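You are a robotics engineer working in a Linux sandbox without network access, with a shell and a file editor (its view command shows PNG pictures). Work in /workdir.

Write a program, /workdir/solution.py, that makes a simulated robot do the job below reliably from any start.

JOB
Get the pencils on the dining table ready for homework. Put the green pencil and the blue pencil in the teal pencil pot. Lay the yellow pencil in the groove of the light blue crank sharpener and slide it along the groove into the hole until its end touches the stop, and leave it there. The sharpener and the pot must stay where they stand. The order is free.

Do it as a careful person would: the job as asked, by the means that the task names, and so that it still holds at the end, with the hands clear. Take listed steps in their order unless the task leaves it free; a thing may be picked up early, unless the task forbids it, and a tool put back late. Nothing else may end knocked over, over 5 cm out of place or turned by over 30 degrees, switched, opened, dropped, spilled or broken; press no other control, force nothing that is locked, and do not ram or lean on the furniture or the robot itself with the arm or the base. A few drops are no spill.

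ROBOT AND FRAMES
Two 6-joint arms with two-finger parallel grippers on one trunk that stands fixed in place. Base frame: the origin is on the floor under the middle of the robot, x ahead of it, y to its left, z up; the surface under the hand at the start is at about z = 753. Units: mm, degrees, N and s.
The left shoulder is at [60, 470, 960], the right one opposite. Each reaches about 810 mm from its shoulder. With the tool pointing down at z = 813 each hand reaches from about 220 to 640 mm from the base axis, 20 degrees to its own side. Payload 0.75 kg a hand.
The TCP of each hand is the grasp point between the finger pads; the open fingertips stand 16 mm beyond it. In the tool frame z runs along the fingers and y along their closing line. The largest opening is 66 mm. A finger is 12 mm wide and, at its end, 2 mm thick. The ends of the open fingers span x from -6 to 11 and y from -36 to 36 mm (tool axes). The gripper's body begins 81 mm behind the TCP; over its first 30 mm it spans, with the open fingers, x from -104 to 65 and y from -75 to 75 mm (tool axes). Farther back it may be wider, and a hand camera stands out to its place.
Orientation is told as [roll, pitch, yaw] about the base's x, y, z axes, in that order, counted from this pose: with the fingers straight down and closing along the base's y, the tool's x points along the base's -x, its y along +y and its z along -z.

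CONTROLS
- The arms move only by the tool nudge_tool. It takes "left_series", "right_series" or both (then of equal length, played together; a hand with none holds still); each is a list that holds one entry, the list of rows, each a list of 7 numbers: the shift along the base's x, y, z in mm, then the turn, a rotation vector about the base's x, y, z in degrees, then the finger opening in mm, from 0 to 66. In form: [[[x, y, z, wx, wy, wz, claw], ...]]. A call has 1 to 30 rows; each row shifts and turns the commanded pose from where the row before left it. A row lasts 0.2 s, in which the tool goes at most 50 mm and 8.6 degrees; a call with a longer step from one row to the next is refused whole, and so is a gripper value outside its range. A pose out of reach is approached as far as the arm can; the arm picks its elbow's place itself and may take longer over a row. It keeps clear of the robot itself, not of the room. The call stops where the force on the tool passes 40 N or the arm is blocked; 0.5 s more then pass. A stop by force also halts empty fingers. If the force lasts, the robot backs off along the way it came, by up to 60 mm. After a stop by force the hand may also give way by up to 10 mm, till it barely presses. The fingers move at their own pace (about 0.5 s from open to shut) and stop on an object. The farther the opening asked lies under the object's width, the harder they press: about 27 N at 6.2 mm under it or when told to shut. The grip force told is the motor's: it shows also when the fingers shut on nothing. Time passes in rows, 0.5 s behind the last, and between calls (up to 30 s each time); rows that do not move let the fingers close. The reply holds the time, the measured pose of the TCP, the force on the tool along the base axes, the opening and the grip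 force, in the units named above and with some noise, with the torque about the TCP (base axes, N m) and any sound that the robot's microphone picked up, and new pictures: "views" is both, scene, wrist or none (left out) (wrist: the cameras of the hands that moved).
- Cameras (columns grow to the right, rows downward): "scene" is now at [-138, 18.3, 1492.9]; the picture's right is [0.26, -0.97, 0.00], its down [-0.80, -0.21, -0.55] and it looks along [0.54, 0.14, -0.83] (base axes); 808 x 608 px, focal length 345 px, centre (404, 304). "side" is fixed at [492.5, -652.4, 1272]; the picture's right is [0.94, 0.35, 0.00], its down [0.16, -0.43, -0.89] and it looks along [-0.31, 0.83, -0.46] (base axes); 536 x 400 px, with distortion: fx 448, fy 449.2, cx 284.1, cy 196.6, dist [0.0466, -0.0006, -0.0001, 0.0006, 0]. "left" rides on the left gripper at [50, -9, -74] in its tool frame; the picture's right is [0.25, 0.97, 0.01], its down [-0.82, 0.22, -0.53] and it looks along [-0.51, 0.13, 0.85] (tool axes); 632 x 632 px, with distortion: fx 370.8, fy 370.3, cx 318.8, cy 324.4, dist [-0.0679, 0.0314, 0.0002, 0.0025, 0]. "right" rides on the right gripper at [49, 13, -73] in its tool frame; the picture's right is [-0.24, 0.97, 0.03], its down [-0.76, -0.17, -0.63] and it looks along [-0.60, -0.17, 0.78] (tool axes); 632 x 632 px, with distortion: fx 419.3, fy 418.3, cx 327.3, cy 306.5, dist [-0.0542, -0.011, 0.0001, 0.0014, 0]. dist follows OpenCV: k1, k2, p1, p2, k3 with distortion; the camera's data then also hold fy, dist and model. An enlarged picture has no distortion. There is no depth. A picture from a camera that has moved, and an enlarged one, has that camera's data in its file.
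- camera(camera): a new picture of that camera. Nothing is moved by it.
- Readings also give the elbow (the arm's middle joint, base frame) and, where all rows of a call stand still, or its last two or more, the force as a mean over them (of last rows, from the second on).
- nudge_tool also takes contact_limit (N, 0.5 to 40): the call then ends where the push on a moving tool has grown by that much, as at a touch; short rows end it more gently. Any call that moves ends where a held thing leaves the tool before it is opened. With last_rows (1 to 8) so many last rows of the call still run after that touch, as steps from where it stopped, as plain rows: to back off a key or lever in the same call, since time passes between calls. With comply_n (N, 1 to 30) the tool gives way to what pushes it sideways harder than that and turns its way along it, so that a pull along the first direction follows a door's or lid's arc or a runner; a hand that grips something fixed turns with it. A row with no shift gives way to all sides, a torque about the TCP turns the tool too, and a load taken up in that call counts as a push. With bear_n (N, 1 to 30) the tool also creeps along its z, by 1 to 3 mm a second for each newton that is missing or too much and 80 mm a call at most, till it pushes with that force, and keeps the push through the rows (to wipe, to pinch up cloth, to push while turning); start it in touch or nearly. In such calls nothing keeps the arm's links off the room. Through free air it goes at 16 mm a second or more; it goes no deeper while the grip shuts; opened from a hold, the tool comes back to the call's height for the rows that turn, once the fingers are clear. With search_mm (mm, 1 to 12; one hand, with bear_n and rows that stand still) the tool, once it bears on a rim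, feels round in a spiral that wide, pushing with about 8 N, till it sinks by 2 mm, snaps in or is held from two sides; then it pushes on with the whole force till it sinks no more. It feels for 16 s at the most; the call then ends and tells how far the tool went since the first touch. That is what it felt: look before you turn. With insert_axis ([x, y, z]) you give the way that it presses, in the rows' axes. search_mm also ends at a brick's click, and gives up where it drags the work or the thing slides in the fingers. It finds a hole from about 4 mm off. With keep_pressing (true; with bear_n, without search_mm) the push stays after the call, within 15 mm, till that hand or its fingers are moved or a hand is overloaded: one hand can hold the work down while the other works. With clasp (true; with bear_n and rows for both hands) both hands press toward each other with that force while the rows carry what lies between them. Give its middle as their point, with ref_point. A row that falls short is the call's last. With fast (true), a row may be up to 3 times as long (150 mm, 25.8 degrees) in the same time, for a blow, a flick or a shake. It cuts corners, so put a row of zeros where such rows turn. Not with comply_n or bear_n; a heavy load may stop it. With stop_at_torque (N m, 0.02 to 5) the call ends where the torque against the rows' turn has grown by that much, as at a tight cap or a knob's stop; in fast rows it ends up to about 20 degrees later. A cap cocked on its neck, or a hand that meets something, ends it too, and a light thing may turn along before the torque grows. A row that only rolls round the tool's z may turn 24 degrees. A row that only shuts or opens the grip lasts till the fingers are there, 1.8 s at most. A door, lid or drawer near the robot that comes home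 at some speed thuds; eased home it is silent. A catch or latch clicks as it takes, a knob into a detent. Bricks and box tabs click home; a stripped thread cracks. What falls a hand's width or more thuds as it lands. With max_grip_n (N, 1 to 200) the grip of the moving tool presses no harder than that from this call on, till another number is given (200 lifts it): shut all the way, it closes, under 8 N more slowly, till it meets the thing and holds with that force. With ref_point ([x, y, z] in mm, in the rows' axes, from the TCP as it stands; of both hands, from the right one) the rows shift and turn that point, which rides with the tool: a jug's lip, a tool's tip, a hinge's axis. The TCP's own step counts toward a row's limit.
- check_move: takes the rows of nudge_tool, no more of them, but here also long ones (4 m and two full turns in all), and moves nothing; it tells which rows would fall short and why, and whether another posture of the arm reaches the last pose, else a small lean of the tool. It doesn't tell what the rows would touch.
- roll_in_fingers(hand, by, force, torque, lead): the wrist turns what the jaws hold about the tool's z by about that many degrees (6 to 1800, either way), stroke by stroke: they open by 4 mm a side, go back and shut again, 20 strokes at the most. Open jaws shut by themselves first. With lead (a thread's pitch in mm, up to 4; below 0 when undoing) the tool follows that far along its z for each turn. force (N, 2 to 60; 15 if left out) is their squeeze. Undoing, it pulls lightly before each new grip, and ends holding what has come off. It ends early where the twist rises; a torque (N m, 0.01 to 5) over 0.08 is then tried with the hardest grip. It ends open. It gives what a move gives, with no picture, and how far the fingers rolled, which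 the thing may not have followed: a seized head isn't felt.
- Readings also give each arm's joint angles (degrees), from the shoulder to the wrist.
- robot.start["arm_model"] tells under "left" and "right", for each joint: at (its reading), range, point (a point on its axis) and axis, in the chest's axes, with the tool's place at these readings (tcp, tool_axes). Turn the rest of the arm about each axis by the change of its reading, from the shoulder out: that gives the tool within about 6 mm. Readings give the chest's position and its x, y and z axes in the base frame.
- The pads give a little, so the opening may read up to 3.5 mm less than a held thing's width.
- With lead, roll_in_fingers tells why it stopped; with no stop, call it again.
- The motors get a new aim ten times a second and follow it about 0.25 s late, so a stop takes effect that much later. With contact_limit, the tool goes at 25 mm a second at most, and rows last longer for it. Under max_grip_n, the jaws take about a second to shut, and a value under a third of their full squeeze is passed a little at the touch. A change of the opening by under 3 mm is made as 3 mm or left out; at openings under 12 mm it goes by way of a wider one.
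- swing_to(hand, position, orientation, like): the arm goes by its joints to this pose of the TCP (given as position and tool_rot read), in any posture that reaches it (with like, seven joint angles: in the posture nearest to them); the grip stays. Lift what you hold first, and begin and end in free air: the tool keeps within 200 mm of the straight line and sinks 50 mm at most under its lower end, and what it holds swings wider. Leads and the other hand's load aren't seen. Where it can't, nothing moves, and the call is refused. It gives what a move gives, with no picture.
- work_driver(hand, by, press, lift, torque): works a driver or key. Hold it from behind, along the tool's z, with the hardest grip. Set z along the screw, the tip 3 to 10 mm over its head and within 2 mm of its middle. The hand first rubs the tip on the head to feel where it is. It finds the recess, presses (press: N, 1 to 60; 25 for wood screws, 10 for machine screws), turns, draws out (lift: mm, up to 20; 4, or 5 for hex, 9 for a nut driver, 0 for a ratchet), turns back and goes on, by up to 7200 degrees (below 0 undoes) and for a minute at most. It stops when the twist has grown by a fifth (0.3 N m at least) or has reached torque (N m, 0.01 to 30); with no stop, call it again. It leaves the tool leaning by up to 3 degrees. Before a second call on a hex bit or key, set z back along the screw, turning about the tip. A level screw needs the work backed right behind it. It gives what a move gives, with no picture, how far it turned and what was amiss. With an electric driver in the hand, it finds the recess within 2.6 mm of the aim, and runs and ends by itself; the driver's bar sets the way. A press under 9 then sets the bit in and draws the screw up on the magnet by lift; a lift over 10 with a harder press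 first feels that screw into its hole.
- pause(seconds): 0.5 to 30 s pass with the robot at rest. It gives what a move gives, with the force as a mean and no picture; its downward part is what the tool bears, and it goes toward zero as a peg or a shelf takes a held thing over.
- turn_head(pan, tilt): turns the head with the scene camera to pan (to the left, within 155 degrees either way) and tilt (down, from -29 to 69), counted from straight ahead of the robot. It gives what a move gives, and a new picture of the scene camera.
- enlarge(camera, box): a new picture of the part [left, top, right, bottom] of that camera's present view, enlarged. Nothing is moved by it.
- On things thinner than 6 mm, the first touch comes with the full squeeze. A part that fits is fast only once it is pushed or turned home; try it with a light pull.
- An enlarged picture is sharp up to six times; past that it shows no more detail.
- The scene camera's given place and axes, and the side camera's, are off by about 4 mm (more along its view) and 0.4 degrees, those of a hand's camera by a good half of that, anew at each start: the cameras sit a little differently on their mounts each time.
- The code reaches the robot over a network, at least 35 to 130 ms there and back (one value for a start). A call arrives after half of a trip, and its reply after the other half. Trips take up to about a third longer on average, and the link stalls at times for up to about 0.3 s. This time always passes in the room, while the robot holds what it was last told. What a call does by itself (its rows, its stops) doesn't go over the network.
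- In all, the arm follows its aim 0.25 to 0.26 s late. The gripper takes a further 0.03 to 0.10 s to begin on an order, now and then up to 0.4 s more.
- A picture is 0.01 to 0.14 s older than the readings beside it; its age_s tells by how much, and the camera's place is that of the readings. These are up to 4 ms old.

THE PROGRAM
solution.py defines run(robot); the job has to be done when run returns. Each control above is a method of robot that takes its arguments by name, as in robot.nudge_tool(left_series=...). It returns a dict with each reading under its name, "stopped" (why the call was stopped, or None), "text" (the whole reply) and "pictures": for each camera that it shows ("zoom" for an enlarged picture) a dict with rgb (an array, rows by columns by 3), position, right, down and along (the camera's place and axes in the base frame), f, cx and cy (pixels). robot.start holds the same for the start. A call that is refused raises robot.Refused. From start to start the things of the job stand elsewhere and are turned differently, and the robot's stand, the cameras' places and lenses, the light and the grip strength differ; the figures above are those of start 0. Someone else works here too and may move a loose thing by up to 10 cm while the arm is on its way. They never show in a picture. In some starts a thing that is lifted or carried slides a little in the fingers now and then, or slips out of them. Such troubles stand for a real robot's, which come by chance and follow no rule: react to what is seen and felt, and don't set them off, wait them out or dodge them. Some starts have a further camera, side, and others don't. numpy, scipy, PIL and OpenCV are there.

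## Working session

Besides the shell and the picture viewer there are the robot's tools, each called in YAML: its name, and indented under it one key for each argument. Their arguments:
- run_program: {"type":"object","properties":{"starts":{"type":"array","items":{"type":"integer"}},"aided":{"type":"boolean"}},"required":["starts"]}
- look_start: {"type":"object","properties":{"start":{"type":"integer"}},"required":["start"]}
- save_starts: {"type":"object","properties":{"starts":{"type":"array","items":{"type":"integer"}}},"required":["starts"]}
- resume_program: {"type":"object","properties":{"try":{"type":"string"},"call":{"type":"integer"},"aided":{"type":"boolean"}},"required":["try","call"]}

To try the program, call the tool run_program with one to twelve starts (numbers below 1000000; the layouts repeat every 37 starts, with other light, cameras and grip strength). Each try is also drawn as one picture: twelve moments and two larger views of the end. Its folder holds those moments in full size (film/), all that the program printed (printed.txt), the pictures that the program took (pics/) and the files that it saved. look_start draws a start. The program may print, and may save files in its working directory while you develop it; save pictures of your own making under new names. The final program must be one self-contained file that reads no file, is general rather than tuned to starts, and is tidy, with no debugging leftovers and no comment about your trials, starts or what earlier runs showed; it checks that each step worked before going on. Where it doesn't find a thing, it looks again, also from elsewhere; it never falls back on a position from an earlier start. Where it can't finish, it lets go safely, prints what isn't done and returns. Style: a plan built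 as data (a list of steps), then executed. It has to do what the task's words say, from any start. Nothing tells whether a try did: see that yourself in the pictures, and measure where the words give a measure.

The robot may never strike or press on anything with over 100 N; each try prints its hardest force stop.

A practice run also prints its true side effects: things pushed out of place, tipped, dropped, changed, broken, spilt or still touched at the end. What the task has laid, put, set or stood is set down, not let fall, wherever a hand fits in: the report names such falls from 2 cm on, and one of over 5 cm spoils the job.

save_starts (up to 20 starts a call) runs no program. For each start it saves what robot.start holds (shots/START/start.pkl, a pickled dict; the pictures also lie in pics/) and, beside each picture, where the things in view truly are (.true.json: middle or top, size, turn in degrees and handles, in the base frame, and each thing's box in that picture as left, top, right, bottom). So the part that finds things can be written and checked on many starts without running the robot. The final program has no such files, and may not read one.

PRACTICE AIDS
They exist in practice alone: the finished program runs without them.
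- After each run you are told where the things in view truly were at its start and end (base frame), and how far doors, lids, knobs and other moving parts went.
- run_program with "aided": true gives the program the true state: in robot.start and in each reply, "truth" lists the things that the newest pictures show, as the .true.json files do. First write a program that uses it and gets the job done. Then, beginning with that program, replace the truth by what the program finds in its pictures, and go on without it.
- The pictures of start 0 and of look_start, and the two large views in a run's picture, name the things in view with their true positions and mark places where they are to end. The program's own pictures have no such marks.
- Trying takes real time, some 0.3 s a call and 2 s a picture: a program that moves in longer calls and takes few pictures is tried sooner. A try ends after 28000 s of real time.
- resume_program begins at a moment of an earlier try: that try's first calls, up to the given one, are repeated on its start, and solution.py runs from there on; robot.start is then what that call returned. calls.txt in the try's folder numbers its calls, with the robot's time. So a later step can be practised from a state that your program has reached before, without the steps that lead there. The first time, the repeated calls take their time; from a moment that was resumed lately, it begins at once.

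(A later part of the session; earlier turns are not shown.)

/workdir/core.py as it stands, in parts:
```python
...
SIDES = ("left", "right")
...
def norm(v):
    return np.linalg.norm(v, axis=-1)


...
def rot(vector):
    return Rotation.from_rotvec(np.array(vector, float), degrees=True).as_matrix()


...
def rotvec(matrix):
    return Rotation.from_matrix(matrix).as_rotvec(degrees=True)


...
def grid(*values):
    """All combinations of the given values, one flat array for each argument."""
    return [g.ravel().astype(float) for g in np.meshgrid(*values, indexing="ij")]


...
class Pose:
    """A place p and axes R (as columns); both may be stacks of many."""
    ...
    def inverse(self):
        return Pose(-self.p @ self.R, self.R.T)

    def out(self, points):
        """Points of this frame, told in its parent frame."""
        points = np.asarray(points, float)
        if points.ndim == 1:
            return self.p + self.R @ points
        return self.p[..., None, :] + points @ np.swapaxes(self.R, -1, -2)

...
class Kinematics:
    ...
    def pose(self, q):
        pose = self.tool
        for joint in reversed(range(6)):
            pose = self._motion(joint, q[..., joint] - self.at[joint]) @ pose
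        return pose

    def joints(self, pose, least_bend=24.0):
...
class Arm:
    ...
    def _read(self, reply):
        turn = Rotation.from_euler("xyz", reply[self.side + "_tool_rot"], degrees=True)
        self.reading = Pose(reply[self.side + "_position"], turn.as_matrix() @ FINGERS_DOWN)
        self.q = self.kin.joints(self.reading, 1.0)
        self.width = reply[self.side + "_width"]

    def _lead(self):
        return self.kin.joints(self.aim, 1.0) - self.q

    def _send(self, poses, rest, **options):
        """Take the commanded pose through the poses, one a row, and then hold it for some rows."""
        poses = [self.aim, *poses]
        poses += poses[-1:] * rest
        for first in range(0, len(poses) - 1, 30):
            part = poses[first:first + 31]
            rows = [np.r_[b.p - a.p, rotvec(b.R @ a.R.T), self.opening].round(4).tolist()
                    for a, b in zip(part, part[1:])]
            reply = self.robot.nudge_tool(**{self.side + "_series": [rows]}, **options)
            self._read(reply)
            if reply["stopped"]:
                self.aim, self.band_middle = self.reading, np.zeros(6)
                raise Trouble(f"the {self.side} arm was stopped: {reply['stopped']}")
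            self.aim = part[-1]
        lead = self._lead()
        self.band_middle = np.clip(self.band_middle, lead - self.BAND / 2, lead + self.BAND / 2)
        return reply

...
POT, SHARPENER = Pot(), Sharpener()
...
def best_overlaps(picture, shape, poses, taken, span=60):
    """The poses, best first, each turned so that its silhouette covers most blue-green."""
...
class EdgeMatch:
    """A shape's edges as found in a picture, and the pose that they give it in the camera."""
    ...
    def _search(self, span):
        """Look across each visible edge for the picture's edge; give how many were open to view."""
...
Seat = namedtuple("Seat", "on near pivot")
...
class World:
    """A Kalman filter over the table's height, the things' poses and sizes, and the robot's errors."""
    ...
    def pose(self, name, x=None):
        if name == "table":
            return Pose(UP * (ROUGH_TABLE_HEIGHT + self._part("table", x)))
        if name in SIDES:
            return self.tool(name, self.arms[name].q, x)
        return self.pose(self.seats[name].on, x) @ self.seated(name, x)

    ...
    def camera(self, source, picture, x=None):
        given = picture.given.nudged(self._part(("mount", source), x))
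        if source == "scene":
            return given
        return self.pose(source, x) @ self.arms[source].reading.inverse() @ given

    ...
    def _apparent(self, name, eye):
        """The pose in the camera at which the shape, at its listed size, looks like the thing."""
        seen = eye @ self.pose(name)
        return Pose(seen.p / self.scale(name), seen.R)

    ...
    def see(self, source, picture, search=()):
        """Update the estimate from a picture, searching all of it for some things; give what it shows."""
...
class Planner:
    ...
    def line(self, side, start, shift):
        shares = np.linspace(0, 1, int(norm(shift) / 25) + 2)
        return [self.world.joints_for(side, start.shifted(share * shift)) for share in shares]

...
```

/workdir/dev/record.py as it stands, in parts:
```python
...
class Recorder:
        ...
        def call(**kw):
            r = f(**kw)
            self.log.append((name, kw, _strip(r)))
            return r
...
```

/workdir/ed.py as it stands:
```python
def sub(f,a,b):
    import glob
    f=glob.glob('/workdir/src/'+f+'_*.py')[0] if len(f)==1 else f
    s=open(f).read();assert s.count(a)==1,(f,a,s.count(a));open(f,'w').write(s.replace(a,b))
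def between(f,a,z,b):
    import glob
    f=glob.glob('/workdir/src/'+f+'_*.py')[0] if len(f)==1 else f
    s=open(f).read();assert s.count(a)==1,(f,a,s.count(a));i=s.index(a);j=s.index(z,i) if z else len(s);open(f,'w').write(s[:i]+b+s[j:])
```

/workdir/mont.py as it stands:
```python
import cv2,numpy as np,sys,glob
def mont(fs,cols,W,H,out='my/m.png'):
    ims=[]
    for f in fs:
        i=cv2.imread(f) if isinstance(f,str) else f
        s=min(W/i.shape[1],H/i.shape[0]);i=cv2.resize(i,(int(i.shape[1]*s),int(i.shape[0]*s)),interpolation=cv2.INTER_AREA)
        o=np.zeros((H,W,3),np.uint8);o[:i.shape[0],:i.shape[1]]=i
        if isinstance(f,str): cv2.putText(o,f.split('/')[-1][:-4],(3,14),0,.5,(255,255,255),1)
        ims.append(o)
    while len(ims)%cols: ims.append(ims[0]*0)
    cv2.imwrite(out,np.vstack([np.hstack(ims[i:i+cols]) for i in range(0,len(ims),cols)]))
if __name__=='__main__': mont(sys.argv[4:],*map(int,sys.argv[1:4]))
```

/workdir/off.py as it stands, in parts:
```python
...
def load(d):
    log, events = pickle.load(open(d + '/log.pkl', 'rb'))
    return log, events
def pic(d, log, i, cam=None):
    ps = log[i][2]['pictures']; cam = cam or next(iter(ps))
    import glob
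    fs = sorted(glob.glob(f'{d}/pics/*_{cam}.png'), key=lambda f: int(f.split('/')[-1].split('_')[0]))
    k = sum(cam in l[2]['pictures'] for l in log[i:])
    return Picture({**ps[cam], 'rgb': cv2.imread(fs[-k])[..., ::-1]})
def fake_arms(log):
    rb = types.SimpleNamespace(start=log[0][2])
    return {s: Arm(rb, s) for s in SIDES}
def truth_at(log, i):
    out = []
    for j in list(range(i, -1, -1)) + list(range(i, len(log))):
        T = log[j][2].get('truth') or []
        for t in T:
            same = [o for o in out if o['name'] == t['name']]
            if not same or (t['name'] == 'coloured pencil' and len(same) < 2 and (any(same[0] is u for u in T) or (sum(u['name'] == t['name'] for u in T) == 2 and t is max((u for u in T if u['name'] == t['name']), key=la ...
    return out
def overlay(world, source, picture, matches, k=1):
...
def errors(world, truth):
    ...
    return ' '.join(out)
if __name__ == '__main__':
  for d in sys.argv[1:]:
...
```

run_program:
  starts: [3]
  aided: true

```text
start 3: the program ran to its end; ended at 673 s after 473 calls; force stops 0; side effects: none; picture: runs/010_start3/film.png
truly, at the start (base frame, mm): coloured pencil middle [407.0, -142.0, 758.0], turned -99.0 degrees; pencil pot middle [357.0, 55.0, 802.0], turned -144.0 degrees; coloured pencil middle [332.0, -21.0, 758.0], turned -160.0 degrees; pencil middle [290.0, 195.0, 758.0], turned -90.0 degrees; sharpener bore top [404.0, 198.0, 804.0], turned -89.0 degrees; crank pencil sharpener middle [426.0, 199.0, 804.0], turned -89.0 degrees; sharpener crank middle [531.0, 202.0, 795.0], turned to -0.0 degrees (shut 0.0, open 360.0)
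truly, at the end (base frame, mm): coloured pencil middle [407.0, -142.0, 758.0], turned -99.0 degrees; pencil pot middle [357.0, 55.0, 802.0], turned -144.0 degrees; coloured pencil middle [365.0, 64.0, 817.0], turned 14.0 degrees; pencil middle [369.0, 200.0, 808.0], turned 0.0 degrees; sharpener bore top [404.0, 200.0, 804.0], turned -89.0 degrees; crank pencil sharpener middle [426.0, 200.0, 804.0], turned -89.0 degrees
truly, parts that move: sharpener crank turns from 0 (shut) to 360 (open) degrees: -0 at the start, -0 to -0 on the way, 0 at the end
put the green pencil in the pot
  row 16 steps farther than a row can; nothing moved
put the green pencil in the pot
  row 16 steps farther than a row can; nothing moved
put the green pencil in the pot
  row 16 steps farther than a row can; nothing moved
put the green pencil in the pot
  row 16 steps farther than a row can; nothing moved
put the blue pencil in the pot
lay the yellow pencil in the groove
lay the yellow pencil in the groove
lay the yellow pencil in the groove
lay the yellow pencil in the groove
put the green pencil in the pot
  row 16 steps farther than a row can; nothing moved
put the green pencil in the pot
  row 16 steps farther than a row can; nothing moved
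put the green pencil in the pot
  row 16 steps farther than a row can; nothing moved
put the green pencil in the pot
  row 16 steps farther than a row can; nothing moved
lay the yellow pencil in the groove
lay the yellow pencil in the groove
  no hand can get at the yellow pencil
lay the yellow pencil in the groove
  no hand can get at the yellow pencil
lay the yellow pencil in the groove
  no hand can get at the yellow pencil
put the green pencil in the pot
  row 16 steps farther than a row can; nothing moved
put the green pencil in the pot
  row 16 steps farther than a row can; nothing moved
put the green pencil in the pot
  row 16 steps farther than a row can; nothing moved
put the green pencil in the pot
  row 16 steps farther than a row can; nothing moved
lay the yellow pencil in the groove
  no hand can get at the yellow pencil
lay the yellow pencil in the groove
lay the yellow pencil in the groove
lay the yellow pencil in the groove
Not done: put the green pencil in the pot; lay the yellow pencil in the groove; slide the yellow pencil to the stop
```

```bash
cd /workdir && awk '/pick_up blue/{f=1} f' runs/010_start3/trace.txt | head -84 | cut -c1-190; tail -1 runs/010_start3/trace.txt
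cat > rv.py <<'EOF'
# review: python3 rv.py RUN call [call...]   (-r: redo the match with the present code)
from off import *
def restore(W,A,s):
    W.x,W.P,W.votes=s['x'].copy(),s['P'].copy(),dict(s['votes'])
    W.seats={n:Seat(o,Pose(p,R),pv) for n,(o,p,R,pv) in s['seats'].items()};W.looked_from={k:Pose(*v) for k,v in s['lf'].items()}
    W.corner=None if s['corner'] is None else Pose(*s['corner'])
    for k,(p,R,q,w) in s['arms'].items(): A[k].reading,A[k].q,A[k].width=Pose(p,R),q,w
def event(d,call,which=0,key='before'):
    log,ev=load(d);A=fake_arms(log);W=World(A);e=[e for e in ev if e['call']==call][which];restore(W,A,e[key])
    return W,e,pic(d,log,call,'zoom' if e['source']=='scene' else e['source']),log
if __name__=='__main__':
    a=sys.argv[1:];size=500;ims=[]
    if a[0].startswith('-'): size=int(a.pop(0)[1:])
    for c in a:
        if '_' in c: d='runs/'+c;continue
        W,e,p,log=event(d,int(c),-1);m=W.see(e['source'],p,e['search'],**e['kw'])
        print(c,e['source'],e['found'],list(m),errors(W,truth_at(log,int(c))))
        im=overlay(W,e['source'],p,m);cv2.putText(im,c,(5,25),0,1,(255,255,255),2);ims.append(im)
    mont(ims,min(len(ims),max(1600//size,2)),size,size)
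EOF
```

```text
41 pick_up blue pot right point [23. -0.  0. 12.] o20
44  see right rpgby tipz 163.4 w 66.0
45  see scene spgby 
47  see right b tipz 44.0 w 19.8 b [110.4   2.2  41.8]
49  see right b tipz 27.0 w 19.8 b [106.5  -2.6  24.7]
50   shift [  0.4  -2.6 -15.8] [  1.6   2.5 -11.1]
51  see right b tipz 15.8 w 19.8 b [104.   -4.7  13.7]
51 lower_to right
52   shift [-1.2 -5.4 -9.5] [-1.2 -5.5 -9.6]
53   shift [ 0.1 -0.1 -6.1] [ 0.3 -0.6 -5.1]
54   shift [-0.2  0.4 -1. ] [0. 0. 0.]
55   shift [-0.2  0.4 -1. ] [0. 0. 0.]
56   shift [-0.2  0.4 -1. ] [0.  0.1 0. ]
56  -> tipz 0.9 w 20.1 b [107.    0.4  -1.1]
59  see right b tipz 19.9 w 6.2 b in hand [105.7  -0.   -1.1] pitch -12.1 yaw -0.3
59 put_down blue right pot
60  see scene spby 
63  see scene spy 
64  see right sb tipz 206.5 w 6.2 b in hand [105.9   0.   -1.3] pitch -11.5 yaw -0.6 ends [-22.4  15.  110.4] [ 15.6  26.8 234.1]
66  see right sb tipz 199.9 w 6.2 b in hand [106.   -0.1  -1.3] pitch -11.6 yaw -0.6 ends [-14.1   9.4 103.8] [ 24.7  19.2 227.5]
68  see right b tipz 169.7 w 6.2 b in hand [105.9  -0.1  -1.2] pitch -11.5 yaw -0.6 ends [-13.2   6.   73.6] [ 25.4  16.5 197.3]
70  see right spb tipz 145.0 w 6.2 b in hand [105.9  -0.1  -0.8] pitch -11.3 yaw -0.6 ends [-10.7   7.2  49.2] [ 29.7  17.8 172.3]
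71   shift [ -3.6   0.5 -29. ] [ -2.1  -3.2 -28.1]
72  see right pb tipz 115.4 w 6.2 b in hand [105.6  -0.1  -1. ] pitch -10.6 yaw -0.6 ends [-13.1   4.6  20.4] [ 29.  15. 143.]
72 lower_to right
73   shift [-2.   3.2 -7.2] [ -2.8   0.5 -13.1]
73  -> tipz 102.1 w 6.2 b in hand [105.6  -0.1  -1. ] pitch -10.6 yaw -0.6 ends [-16.5   3.8   7.5] [ 26.2  16.  129.7]
74  see right pb tipz 101.6 w 6.2 b in hand [105.7  -0.1  -1.1] pitch -10.4 yaw -0.7 ends [-16.6   3.5   7.1] [ 26.6  15.6 129.1]
76 survey
78  see scene sp 
79  see scene sp 
80  see scene s 
80  see scene s 
80  see scene s 
80  see scene spGY 
81  see scene g 
82  see scene sy 
82  -> {'green': 'table', 'blue': 'pot', 'yellow': 'table'}
82 pick_up yellow sharpener left tail [12. -0.  0. -5.] o20
84  see left lsy tipz 166.8 w 66.0
85  see scene spgy 
87  see left y tipz 48.2 w 20.1 y [10.9 -3.5 45.4]
89  see left y tipz 23.3 w 20.1 y [ 9.5  1.1 20.4]
90   shift [ -1.1  -2.5 -12.1] [  0.3  -0.9 -11.6]
91  see left y tipz 11.4 w 20.1 y [10.3  1.3  8.5]
91 lower_to left
92   shift [-1.3 -1.7 -6.7] [-1.6 -1.1 -6.8]
93   shift [ 0.3 -0.5 -4.4] [ 0.  -0.5 -4.8]
93  -> tipz -0.2 w 20.1 y [12.  -0.3 -3.1]
96  see left y tipz 31.8 w 6.2 y in hand [11.8 -0.3 -2.9] pitch -5.0 yaw -0.2
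96 put_down yellow left sharpener
97  see scene spgy 
100  see scene s 
101  see left spy tipz 79.9 w 6.2 y in hand [11.5 -0.3 -2.7] pitch -5.2 yaw -0.1 ends [-108.5   -2.4   83.6] [-4.5 -2.8 80.1]
103  see left spy tipz 67.9 w 6.2 y in hand [11.3 -0.2 -2.7] pitch -5.2 yaw -0.0 ends [-108.     1.1   71.2] [-4.   0.6 70.9]
104   shift [ 0.3 -0.9 -5.9] [ 0.7 -0.5 -4.6]
105  see left spy tipz 63.2 w 6.2 y in hand [11.2 -0.2 -2.8] pitch -5.2 yaw -0.0 ends [-107.1    0.6   66.5] [-3.1  0.2 66.4]
105 lower_to left
106   shift [-0.5 -0.4 -8. ] [ 0.5 -0.5 -6.5]
107   shift [-1.   0.1 -6.9] [-0.4  0.2 -6. ]
108   shift [-0.6 -0.1 -1. ] [-0.1 -0.1 -0.4]
108  -> tipz 50.4 w 6.2 y in hand [11.2 -0.2 -2.8] pitch -5.2 yaw -0.0 ends [-107.2    0.1   53.6] [-3.2 -0.1 53.8]
109  see left y tipz 50.4 w 6.2 y in hand [11.1 -0.2 -2.8] pitch -5.3 yaw -0.0 ends [-107.1   -0.    53.5] [-3.1 -0.2 54.2]
111 survey
114  see scene sp 
115  see scene sp 
116  see scene s 
116  see scene s 
116  see scene s 
116  see scene spG 
117  see scene g 
117  -> {'green': 'table', 'blue': 'pot', 'yellow': None}
119  see left lsp tipz 219.3 w 66.0
119  see left lspy tipz 219.3 w 66.0 tail [-108.24    0.04   53.25] tip [-86.8 -56.9 220.1] sh [426.  199.4]
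119 pick_up yellow sharpener left tail [12. -0.  0.  5.] o20
122  see left lspgy tipz 221.9 w 66.0 tail [-108.58    0.12   53.27] tip [-48.3   1.3 223. ] sh [425.8 199.7]
123  see scene spgy 
125  see left spy tipz 95.0 w 20.1 tail [-108.59    0.14   53.35] tip [-93.5   4.8  95.8] sh [425.6 199.7]
127  see left spy tipz 74.5 w 20.1 tail [-108.78    0.11   53.4 ] tip [-94.    1.   75.4] sh [425.7 199.9]
128   shift [  2.2  -0.9 -13.3] [  1.1  -1.2 -12.7]
129  see left spy tipz 62.1 w 20.1 tail [-108.85    0.12   53.45] tip [-93.   -0.3  62.9] sh [425.7 200. ]
129 lower_to left
130   shift [ 1.1  0.4 -7.1] [ 1.1 -0.5 -7.5]
131   shift [-0.   1.  -4.3] [-0.4  0.2 -4.7]
real 1306 s
```

```bash
cd /workdir && python3 rv.py -400 010_start3 116 59 63 74 79 100 101 109; head -14 runs/010_start3/trace.txt | tail -3; grep -m2 -A2 "pick_up green" runs/010_start3/trace.txt
cat > t15.py <<'EOF'
from off import *
import glob
def leads(d):
    log,_=load(d);A=fake_arms(log);R=[]
    for i,(name,kw,r) in enumerate(log):
        if name!='nudge_tool': continue
        s='left' if 'left_series' in kw else 'right';a=A[s];q0=a.q;rows=np.array(kw[s+'_series'][0]);qs=[a.kin.joints(a.aim,1.)]
        for w in rows:
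            a.aim=Pose(a.aim.p+w[:3],rot(w[3:6])@a.aim.R);qs.append(a.kin.joints(a.aim,1.))
        a._read(r)
        if r['stopped']: a.aim=a.reading;continue
        qs=np.array(qs);dq=np.diff(qs,axis=0)
        if np.abs(rows[-1,:6]).sum()>0: continue
        mono=np.where((dq[-7:]>=-1e-4).all(0)&(dq[-7:].sum(0)>1),1,np.where((dq[-7:]<=1e-4).all(0)&(dq[-7:].sum(0)<-1),-1,0))*((a.q-q0)*np.sign(dq[-7:].sum(0))>.7)
        wr=a.reading.out(a.kin.wrist_in_tool)-a.kin.shoulder
        R.append(np.r_[s=='right',a._lead(),mono,a.q,norm(wr[:2]),norm((a.reading.p-a.kin.shoulder)[:2]),i,len(rows),np.abs(rows[:,3:6]).sum()])
    return np.array(R)
if __name__=='__main__':
    import matplotlib;matplotlib.use('Agg');import matplotlib.pyplot as plt
    R=np.vstack([leads(d) for d in sys.argv[1:]])
    f,ax=plt.subplots(2,3,figsize=(13,7))
    for j in range(6):
        a=ax.flat[j]
        for sd,mk in((0,'o'),(1,'x')):
            for w,c in((1,'r'),(-1,'b')):
                m=(R[:,0]==sd)&(R[:,7+j]==w);a.plot(R[m,19],R[m,1+j],c+mk,ms=3)
        a.grid();a.set_title(j)
    plt.tight_layout();plt.savefig('my/p.png',dpi=80)
EOF
python3 t15.py runs/010_start3 runs/009*
```

```text
116 scene ['sharpener'] ['sharpener'] s(-0.3 -0.2 5.0 |0.4) p(0.4 0.9 5.0) b(9.8 2.8 10.7 |2.1) y(26.2 0.0 4.1 |0.4)
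59 right ['blue'] ['blue'] s(1.5 0.2 3.6 |0.4) p(1.8 0.4 3.6) g(2.3 -1.1 2.9 |0.1) b(1.5 0.3 2.7 |0.0) y(1.9 -0.0 2.9 |0.3)
63 scene ['sharpener', 'pot', 'yellow'] ['sharpener', 'pot', 'yellow'] s(1.8 0.2 3.5 |0.4) p(2.0 0.3 3.5) g(2.6 -1.2 2.8 |0.1) b(3.4 -0.4 5.8 |-0.2) y(2.1 0.0 2.8 |0.3)
74 right ['pot', 'blue'] ['pot', 'blue'] s(-0.2 -0.8 6.9 |0.3) p(0.3 0.3 6.9) g(0.3 -0.4 6.2 |0.0) b(1.3 -0.2 7.0 |-1.3) y(0.9 -1.2 6.2 |0.2)
79 scene ['sharpener', 'pot'] ['sharpener', 'pot'] s(-0.6 -0.3 7.1 |0.4) p(0.2 0.8 7.1)
100 scene ['sharpener'] ['sharpener'] s(0.0 -0.6 5.4 |0.4) p(0.8 0.5 5.4) b(10.1 2.4 11.1 |2.1) g(1.0 -0.3 4.7 |0.2) y(1.8 0.8 5.0 |0.2)
101 left ['sharpener', 'pot', 'yellow'] ['sharpener', 'pot', 'yellow'] s(-0.5 0.0 5.0 |0.5) p(0.3 1.0 5.0) b(9.7 3.0 10.7 |2.1) g(0.7 0.3 4.3 |0.2) y(1.1 0.0 4.9 |0.3)
109 left ['yellow'] ['yellow'] s(-0.4 -0.1 5.0 |0.4) p(0.4 1.0 5.0) b(9.8 3.0 10.8 |2.1) g(0.7 0.3 4.3 |0.2) y(1.5 -0.6 3.9 |0.3)
8  see scene pgb 
9  see scene sy 
9  -> {'green': 'table', 'blue': 'table', 'yellow': 'table'}
9 pick_up green pot right tail [12. -0.  0. -0.] o20
9 let_go
10 survey
--
17 pick_up green pot right tail [12. -0.  0. -0.] o20
17 let_go
18 surveyTraceback (most recent call last):
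  File "/workdir/t15.py", line 19, in <module>
    import matplotlib;matplotlib.use('Agg');import matplotlib.pyplot as plt
    ^^^^^^^^^^^^^^^^^
ModuleNotFoundError: No module named 'matplotlib'
```

View /workdir/my/m.png

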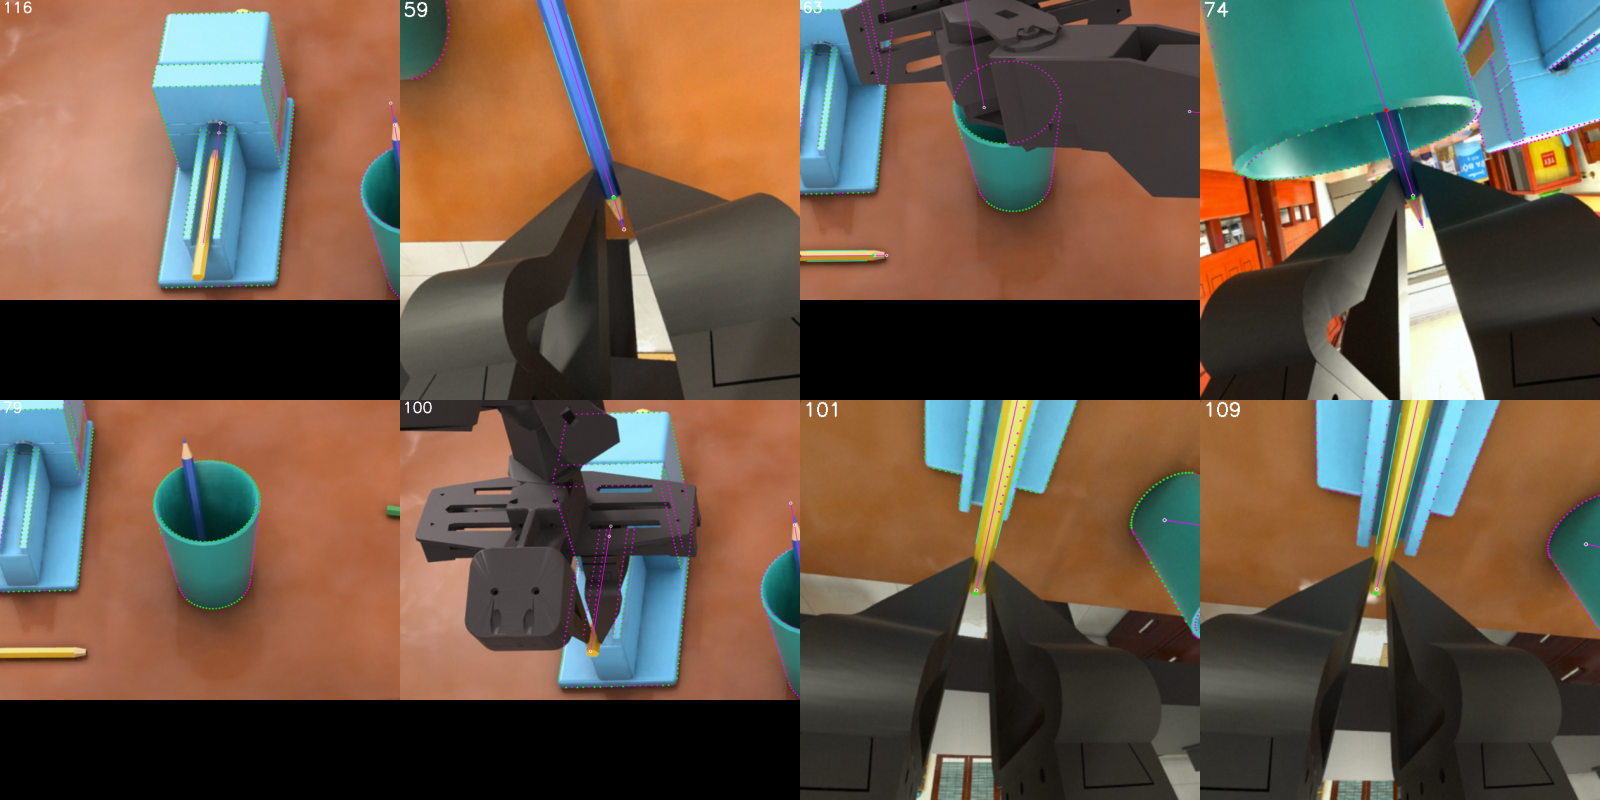

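```bash
cd /workdir && cat > t16.py <<'EOF'
from rv import *
ims=[]
for c in map(int,sys.argv[2:]):
    W,e,p,log=event('runs/'+sys.argv[1],c);cam=W.camera(e['source'],p);s0=W._apparent('sharpener',cam.inverse())
    for seen in [s0]+best_overlaps(p,SHARPENER,[s0],None):
        m=EdgeMatch(p,SHARPENER,seen,(14,7,4,3),np.array([0.03] * 3 + [0.3] * 3));n=len(m.points);px=m.pixels;d=s0.inverse()@m.seen
        print(c,m.good,n,m._search(3),len(m.points),d.out([-70,0,55])-[-70,0,55],rotvec(d.R))
    m.pixels=px
    ims.append(overlay(W,e['source'],p,{'sharpener':m},2)[:640,300:1060])
mont(ims,2,760,640)
EOF
python3 t16.py 010_start3 109 129
cat > plot.py <<'EOF'
import cv2,numpy as np
def plot(sets,title='',W=420,H=300):
    im=np.full((H,W,3),255,np.uint8);X=np.concatenate([s[0] for s in sets]);Y=np.concatenate([s[1] for s in sets])
    x0,x1=X.min(),X.max();y0,y1=np.percentile(Y,[.5,99.5]);u=lambda x:int(40+(x-x0)/(x1-x0)*(W-55));v=lambda y:int(H-25-(y-y0)/(y1-y0)*(H-45))
    for t in np.linspace(0,1,6):
        x,y=x0+t*(x1-x0),y0+t*(y1-y0);cv2.line(im,(u(x),0),(u(x),H),(220,)*3);cv2.line(im,(0,v(y)),(W,v(y)),(220,)*3)
        cv2.putText(im,'%.3g'%x,(u(x)-12,H-5),0,.35,(0,0,0));cv2.putText(im,'%.2f'%y,(0,v(y)),0,.35,(0,0,0))
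    for x,y,c in sets:
        for a,b in zip(x,y): cv2.circle(im,(u(a),v(b)),2,c,-1)
    cv2.putText(im,title,(W//2,12),0,.45,(0,0,0));return im
EOF
python3 - <<'EOF'
from ed import *
between('t15.py',"    import matplotlib",None,'''    from plot import plot
    R=np.vstack([leads(d) for d in sys.argv[1:]]);ims=[]
    for j in range(6):
        ims.append(plot([(R[m,19],R[m,1+j],c) for sd,w,c in((0,1,(0,0,255)),(0,-1,(255,0,0)),(1,1,(0,160,255)),(1,-1,(200,200,0))) for m in [(R[:,0]==sd)&(R[:,7+j]==w)]],str(j)))
    mont(ims,3,420,300,'my/p.png')
''')
EOF
python3 t15.py runs/010_start3 runs/009*
```

```text
109 True 71 71 71 [ 0.65 -0.32 -0.15] [0.17 0.39 0.14]
109 False 0 44 1 [ 4.09 11.29 -1.72] [ 8.86 -2.95  1.69]
129 True 75 75 75 [ 0.1  -0.01 -0.62] [0.06 0.12 0.16]
129 True 75 75 75 [ 0.04 -0.02 -0.65] [0.06 0.05 0.17]
```

View /workdir/my/m.png

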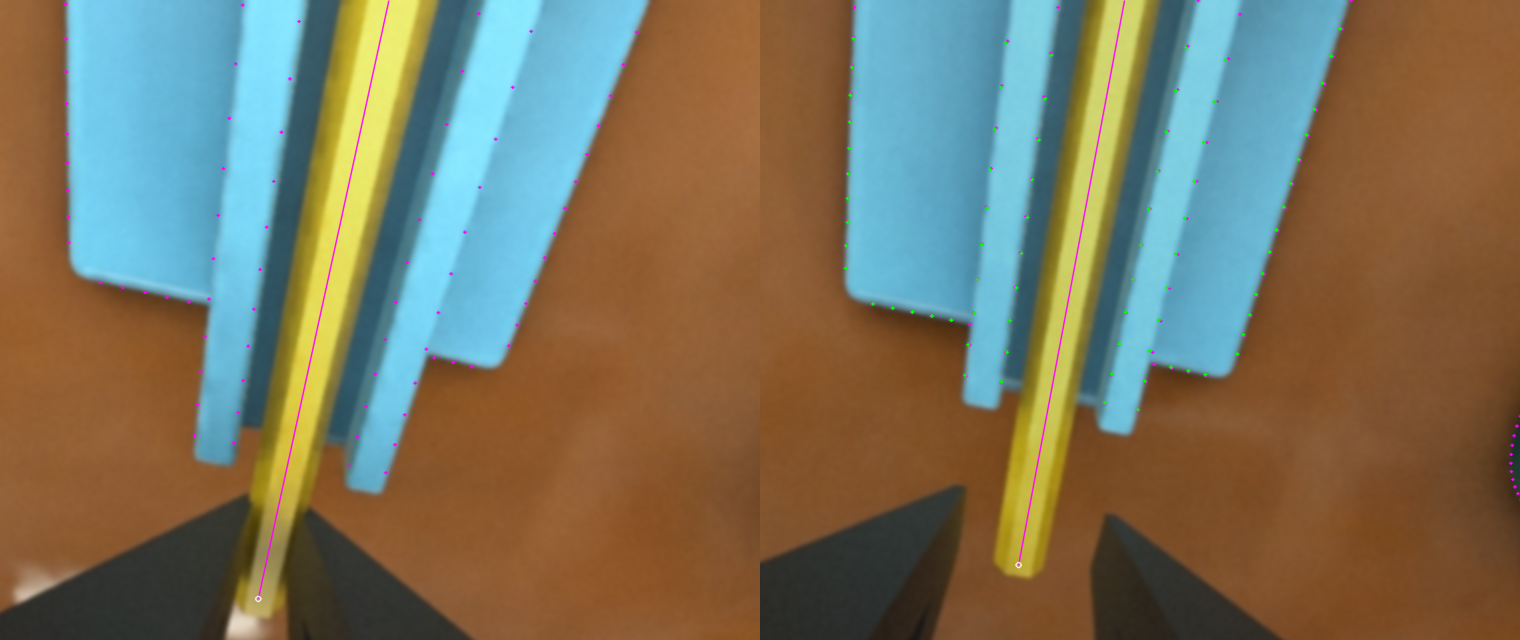

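View /workdir/my/p.png

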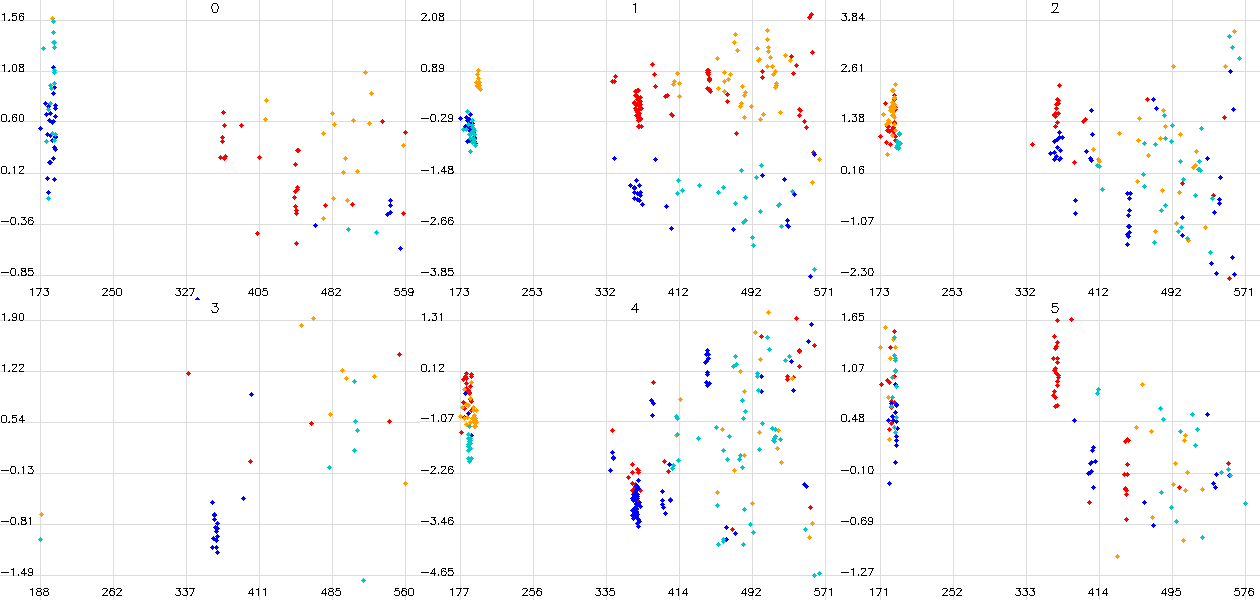

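```bash
cd /workdir && cat > t17.py <<'EOF'
from t15 import *
runs=sys.argv[1:];rows=[];ys=[];js=[];meta=[]
N=len(runs)*12
for k,d in enumerate(runs):
    log,_=load(d);A=fake_arms(log)
    for r in leads(d):
        a=A[SIDES[int(r[0])]];q=r[13:19];P=a.kin.pose(q)
        Ji=np.array([a.kin.joints(Pose(P.p+t[:3],rot(t[3:])@P.R),1.)-a.kin.joints(P,1.) for t in np.eye(6)*.1]).T*10
        re=a.kin.upper*np.cos(np.radians(q[1]-a.kin.zero[1]));rw,rt=r[19],r[20]
        load_=[rw/500,rw/500,(rw-re)/300,0,(rt-rw)/100,0]
        for j in range(6):
            if r[7+j]==0: continue
            v=np.zeros(N+24);v[k*12+int(r[0])*6:][:6]=Ji[j];v[N+4*j:][:4]=[1,load_[j],r[7+j]/2,r[7+j]/2*abs(load_[j])]
            rows.append(v);ys.append(r[1+j]);js.append(j);meta.append([k,r[0],rw,r[21],r[22],r[23]])
X,y,js,meta=map(np.array,(rows,ys,js,meta));lam=np.r_[np.tile([.03]*3+[.1]*3,N//6),np.tile([1,.3,.01,.01],6)]
w=np.linalg.solve(X.T@X+np.diag(lam**2),X.T@y);res=y-X@w
print(w[:24].reshape(-1,6));print(w[N:].reshape(6,4))
for j in range(6):
    m=js==j;print(j,m.sum(),y[m].std().round(2),res[m].std().round(2),'autocorr',np.corrcoef(res[m][1:],res[m][:-1])[0,1].round(2))
m=(js==0)&(meta[:,0]==0)&(meta[:,1]==0)&(meta[:,2]<220);print(res[m])
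m=(js==1)&(meta[:,0]==0)&(meta[:,1]==0)&(meta[:,2]>300);print(np.c_[meta[m][:,3],meta[m][:,5],res[m]][:24].T)
EOF
python3 t17.py runs/010_start3 runs/009*
```

```text
[[ 4.14 -4.96  2.51 -1.63 -0.91  1.95]
 [-0.69  1.54 -4.99  0.93  0.55 -2.92]
 [ 2.67 -0.12 -2.95  0.24  0.34  2.16]
 [ 1.28  1.57 -5.91  0.25  0.88 -2.11]]
[[ 1.26 -1.1  -0.03  0.49]
 [ 0.8  -2.15  0.85  1.84]
 [ 1.96 -1.43 -0.7   1.6 ]
 [-0.8   0.    0.65  0.  ]
 [-0.55 -2.21  0.55  1.16]
 [-1.43  0.    0.42  0.  ]]
0 98 0.52 0.46 autocorr 0.06
1 240 1.19 0.4 autocorr 0.29
2 188 1.26 0.65 autocorr 0.2
3 37 0.97 0.59 autocorr -0.03
4 247 1.36 0.85 autocorr 0.46
5 130 0.64 0.55 autocorr 0.14
[-0.08 -0.58 -0.41 -0.16 -0.41  0.06 -0.64  0.06  0.02  0.   -0.19  0.5  -0.  ]
[[ 83.    86.    88.    90.    92.    95.   111.   118.   124.   126.   128.   133.   139.   141.   147.   154.   160.   162.   164.   166.   169.   175.   185.   192.  ]
 [103.91   6.53   1.43   0.     0.     3.3    4.51   5.51   5.59   1.     0.     4.33   3.12   0.     4.48   5.29   5.82   0.51   0.     0.     3.53   3.63   4.06   5.76]
 [ -0.24   0.64   0.68   0.81   0.82   0.96   0.14   0.4   -0.39  -0.     0.17   0.08  -0.04  -0.2   -0.06   0.78  -0.54  -0.15   0.07   0.03   0.16  -0.34   0.06   0.79]]
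```

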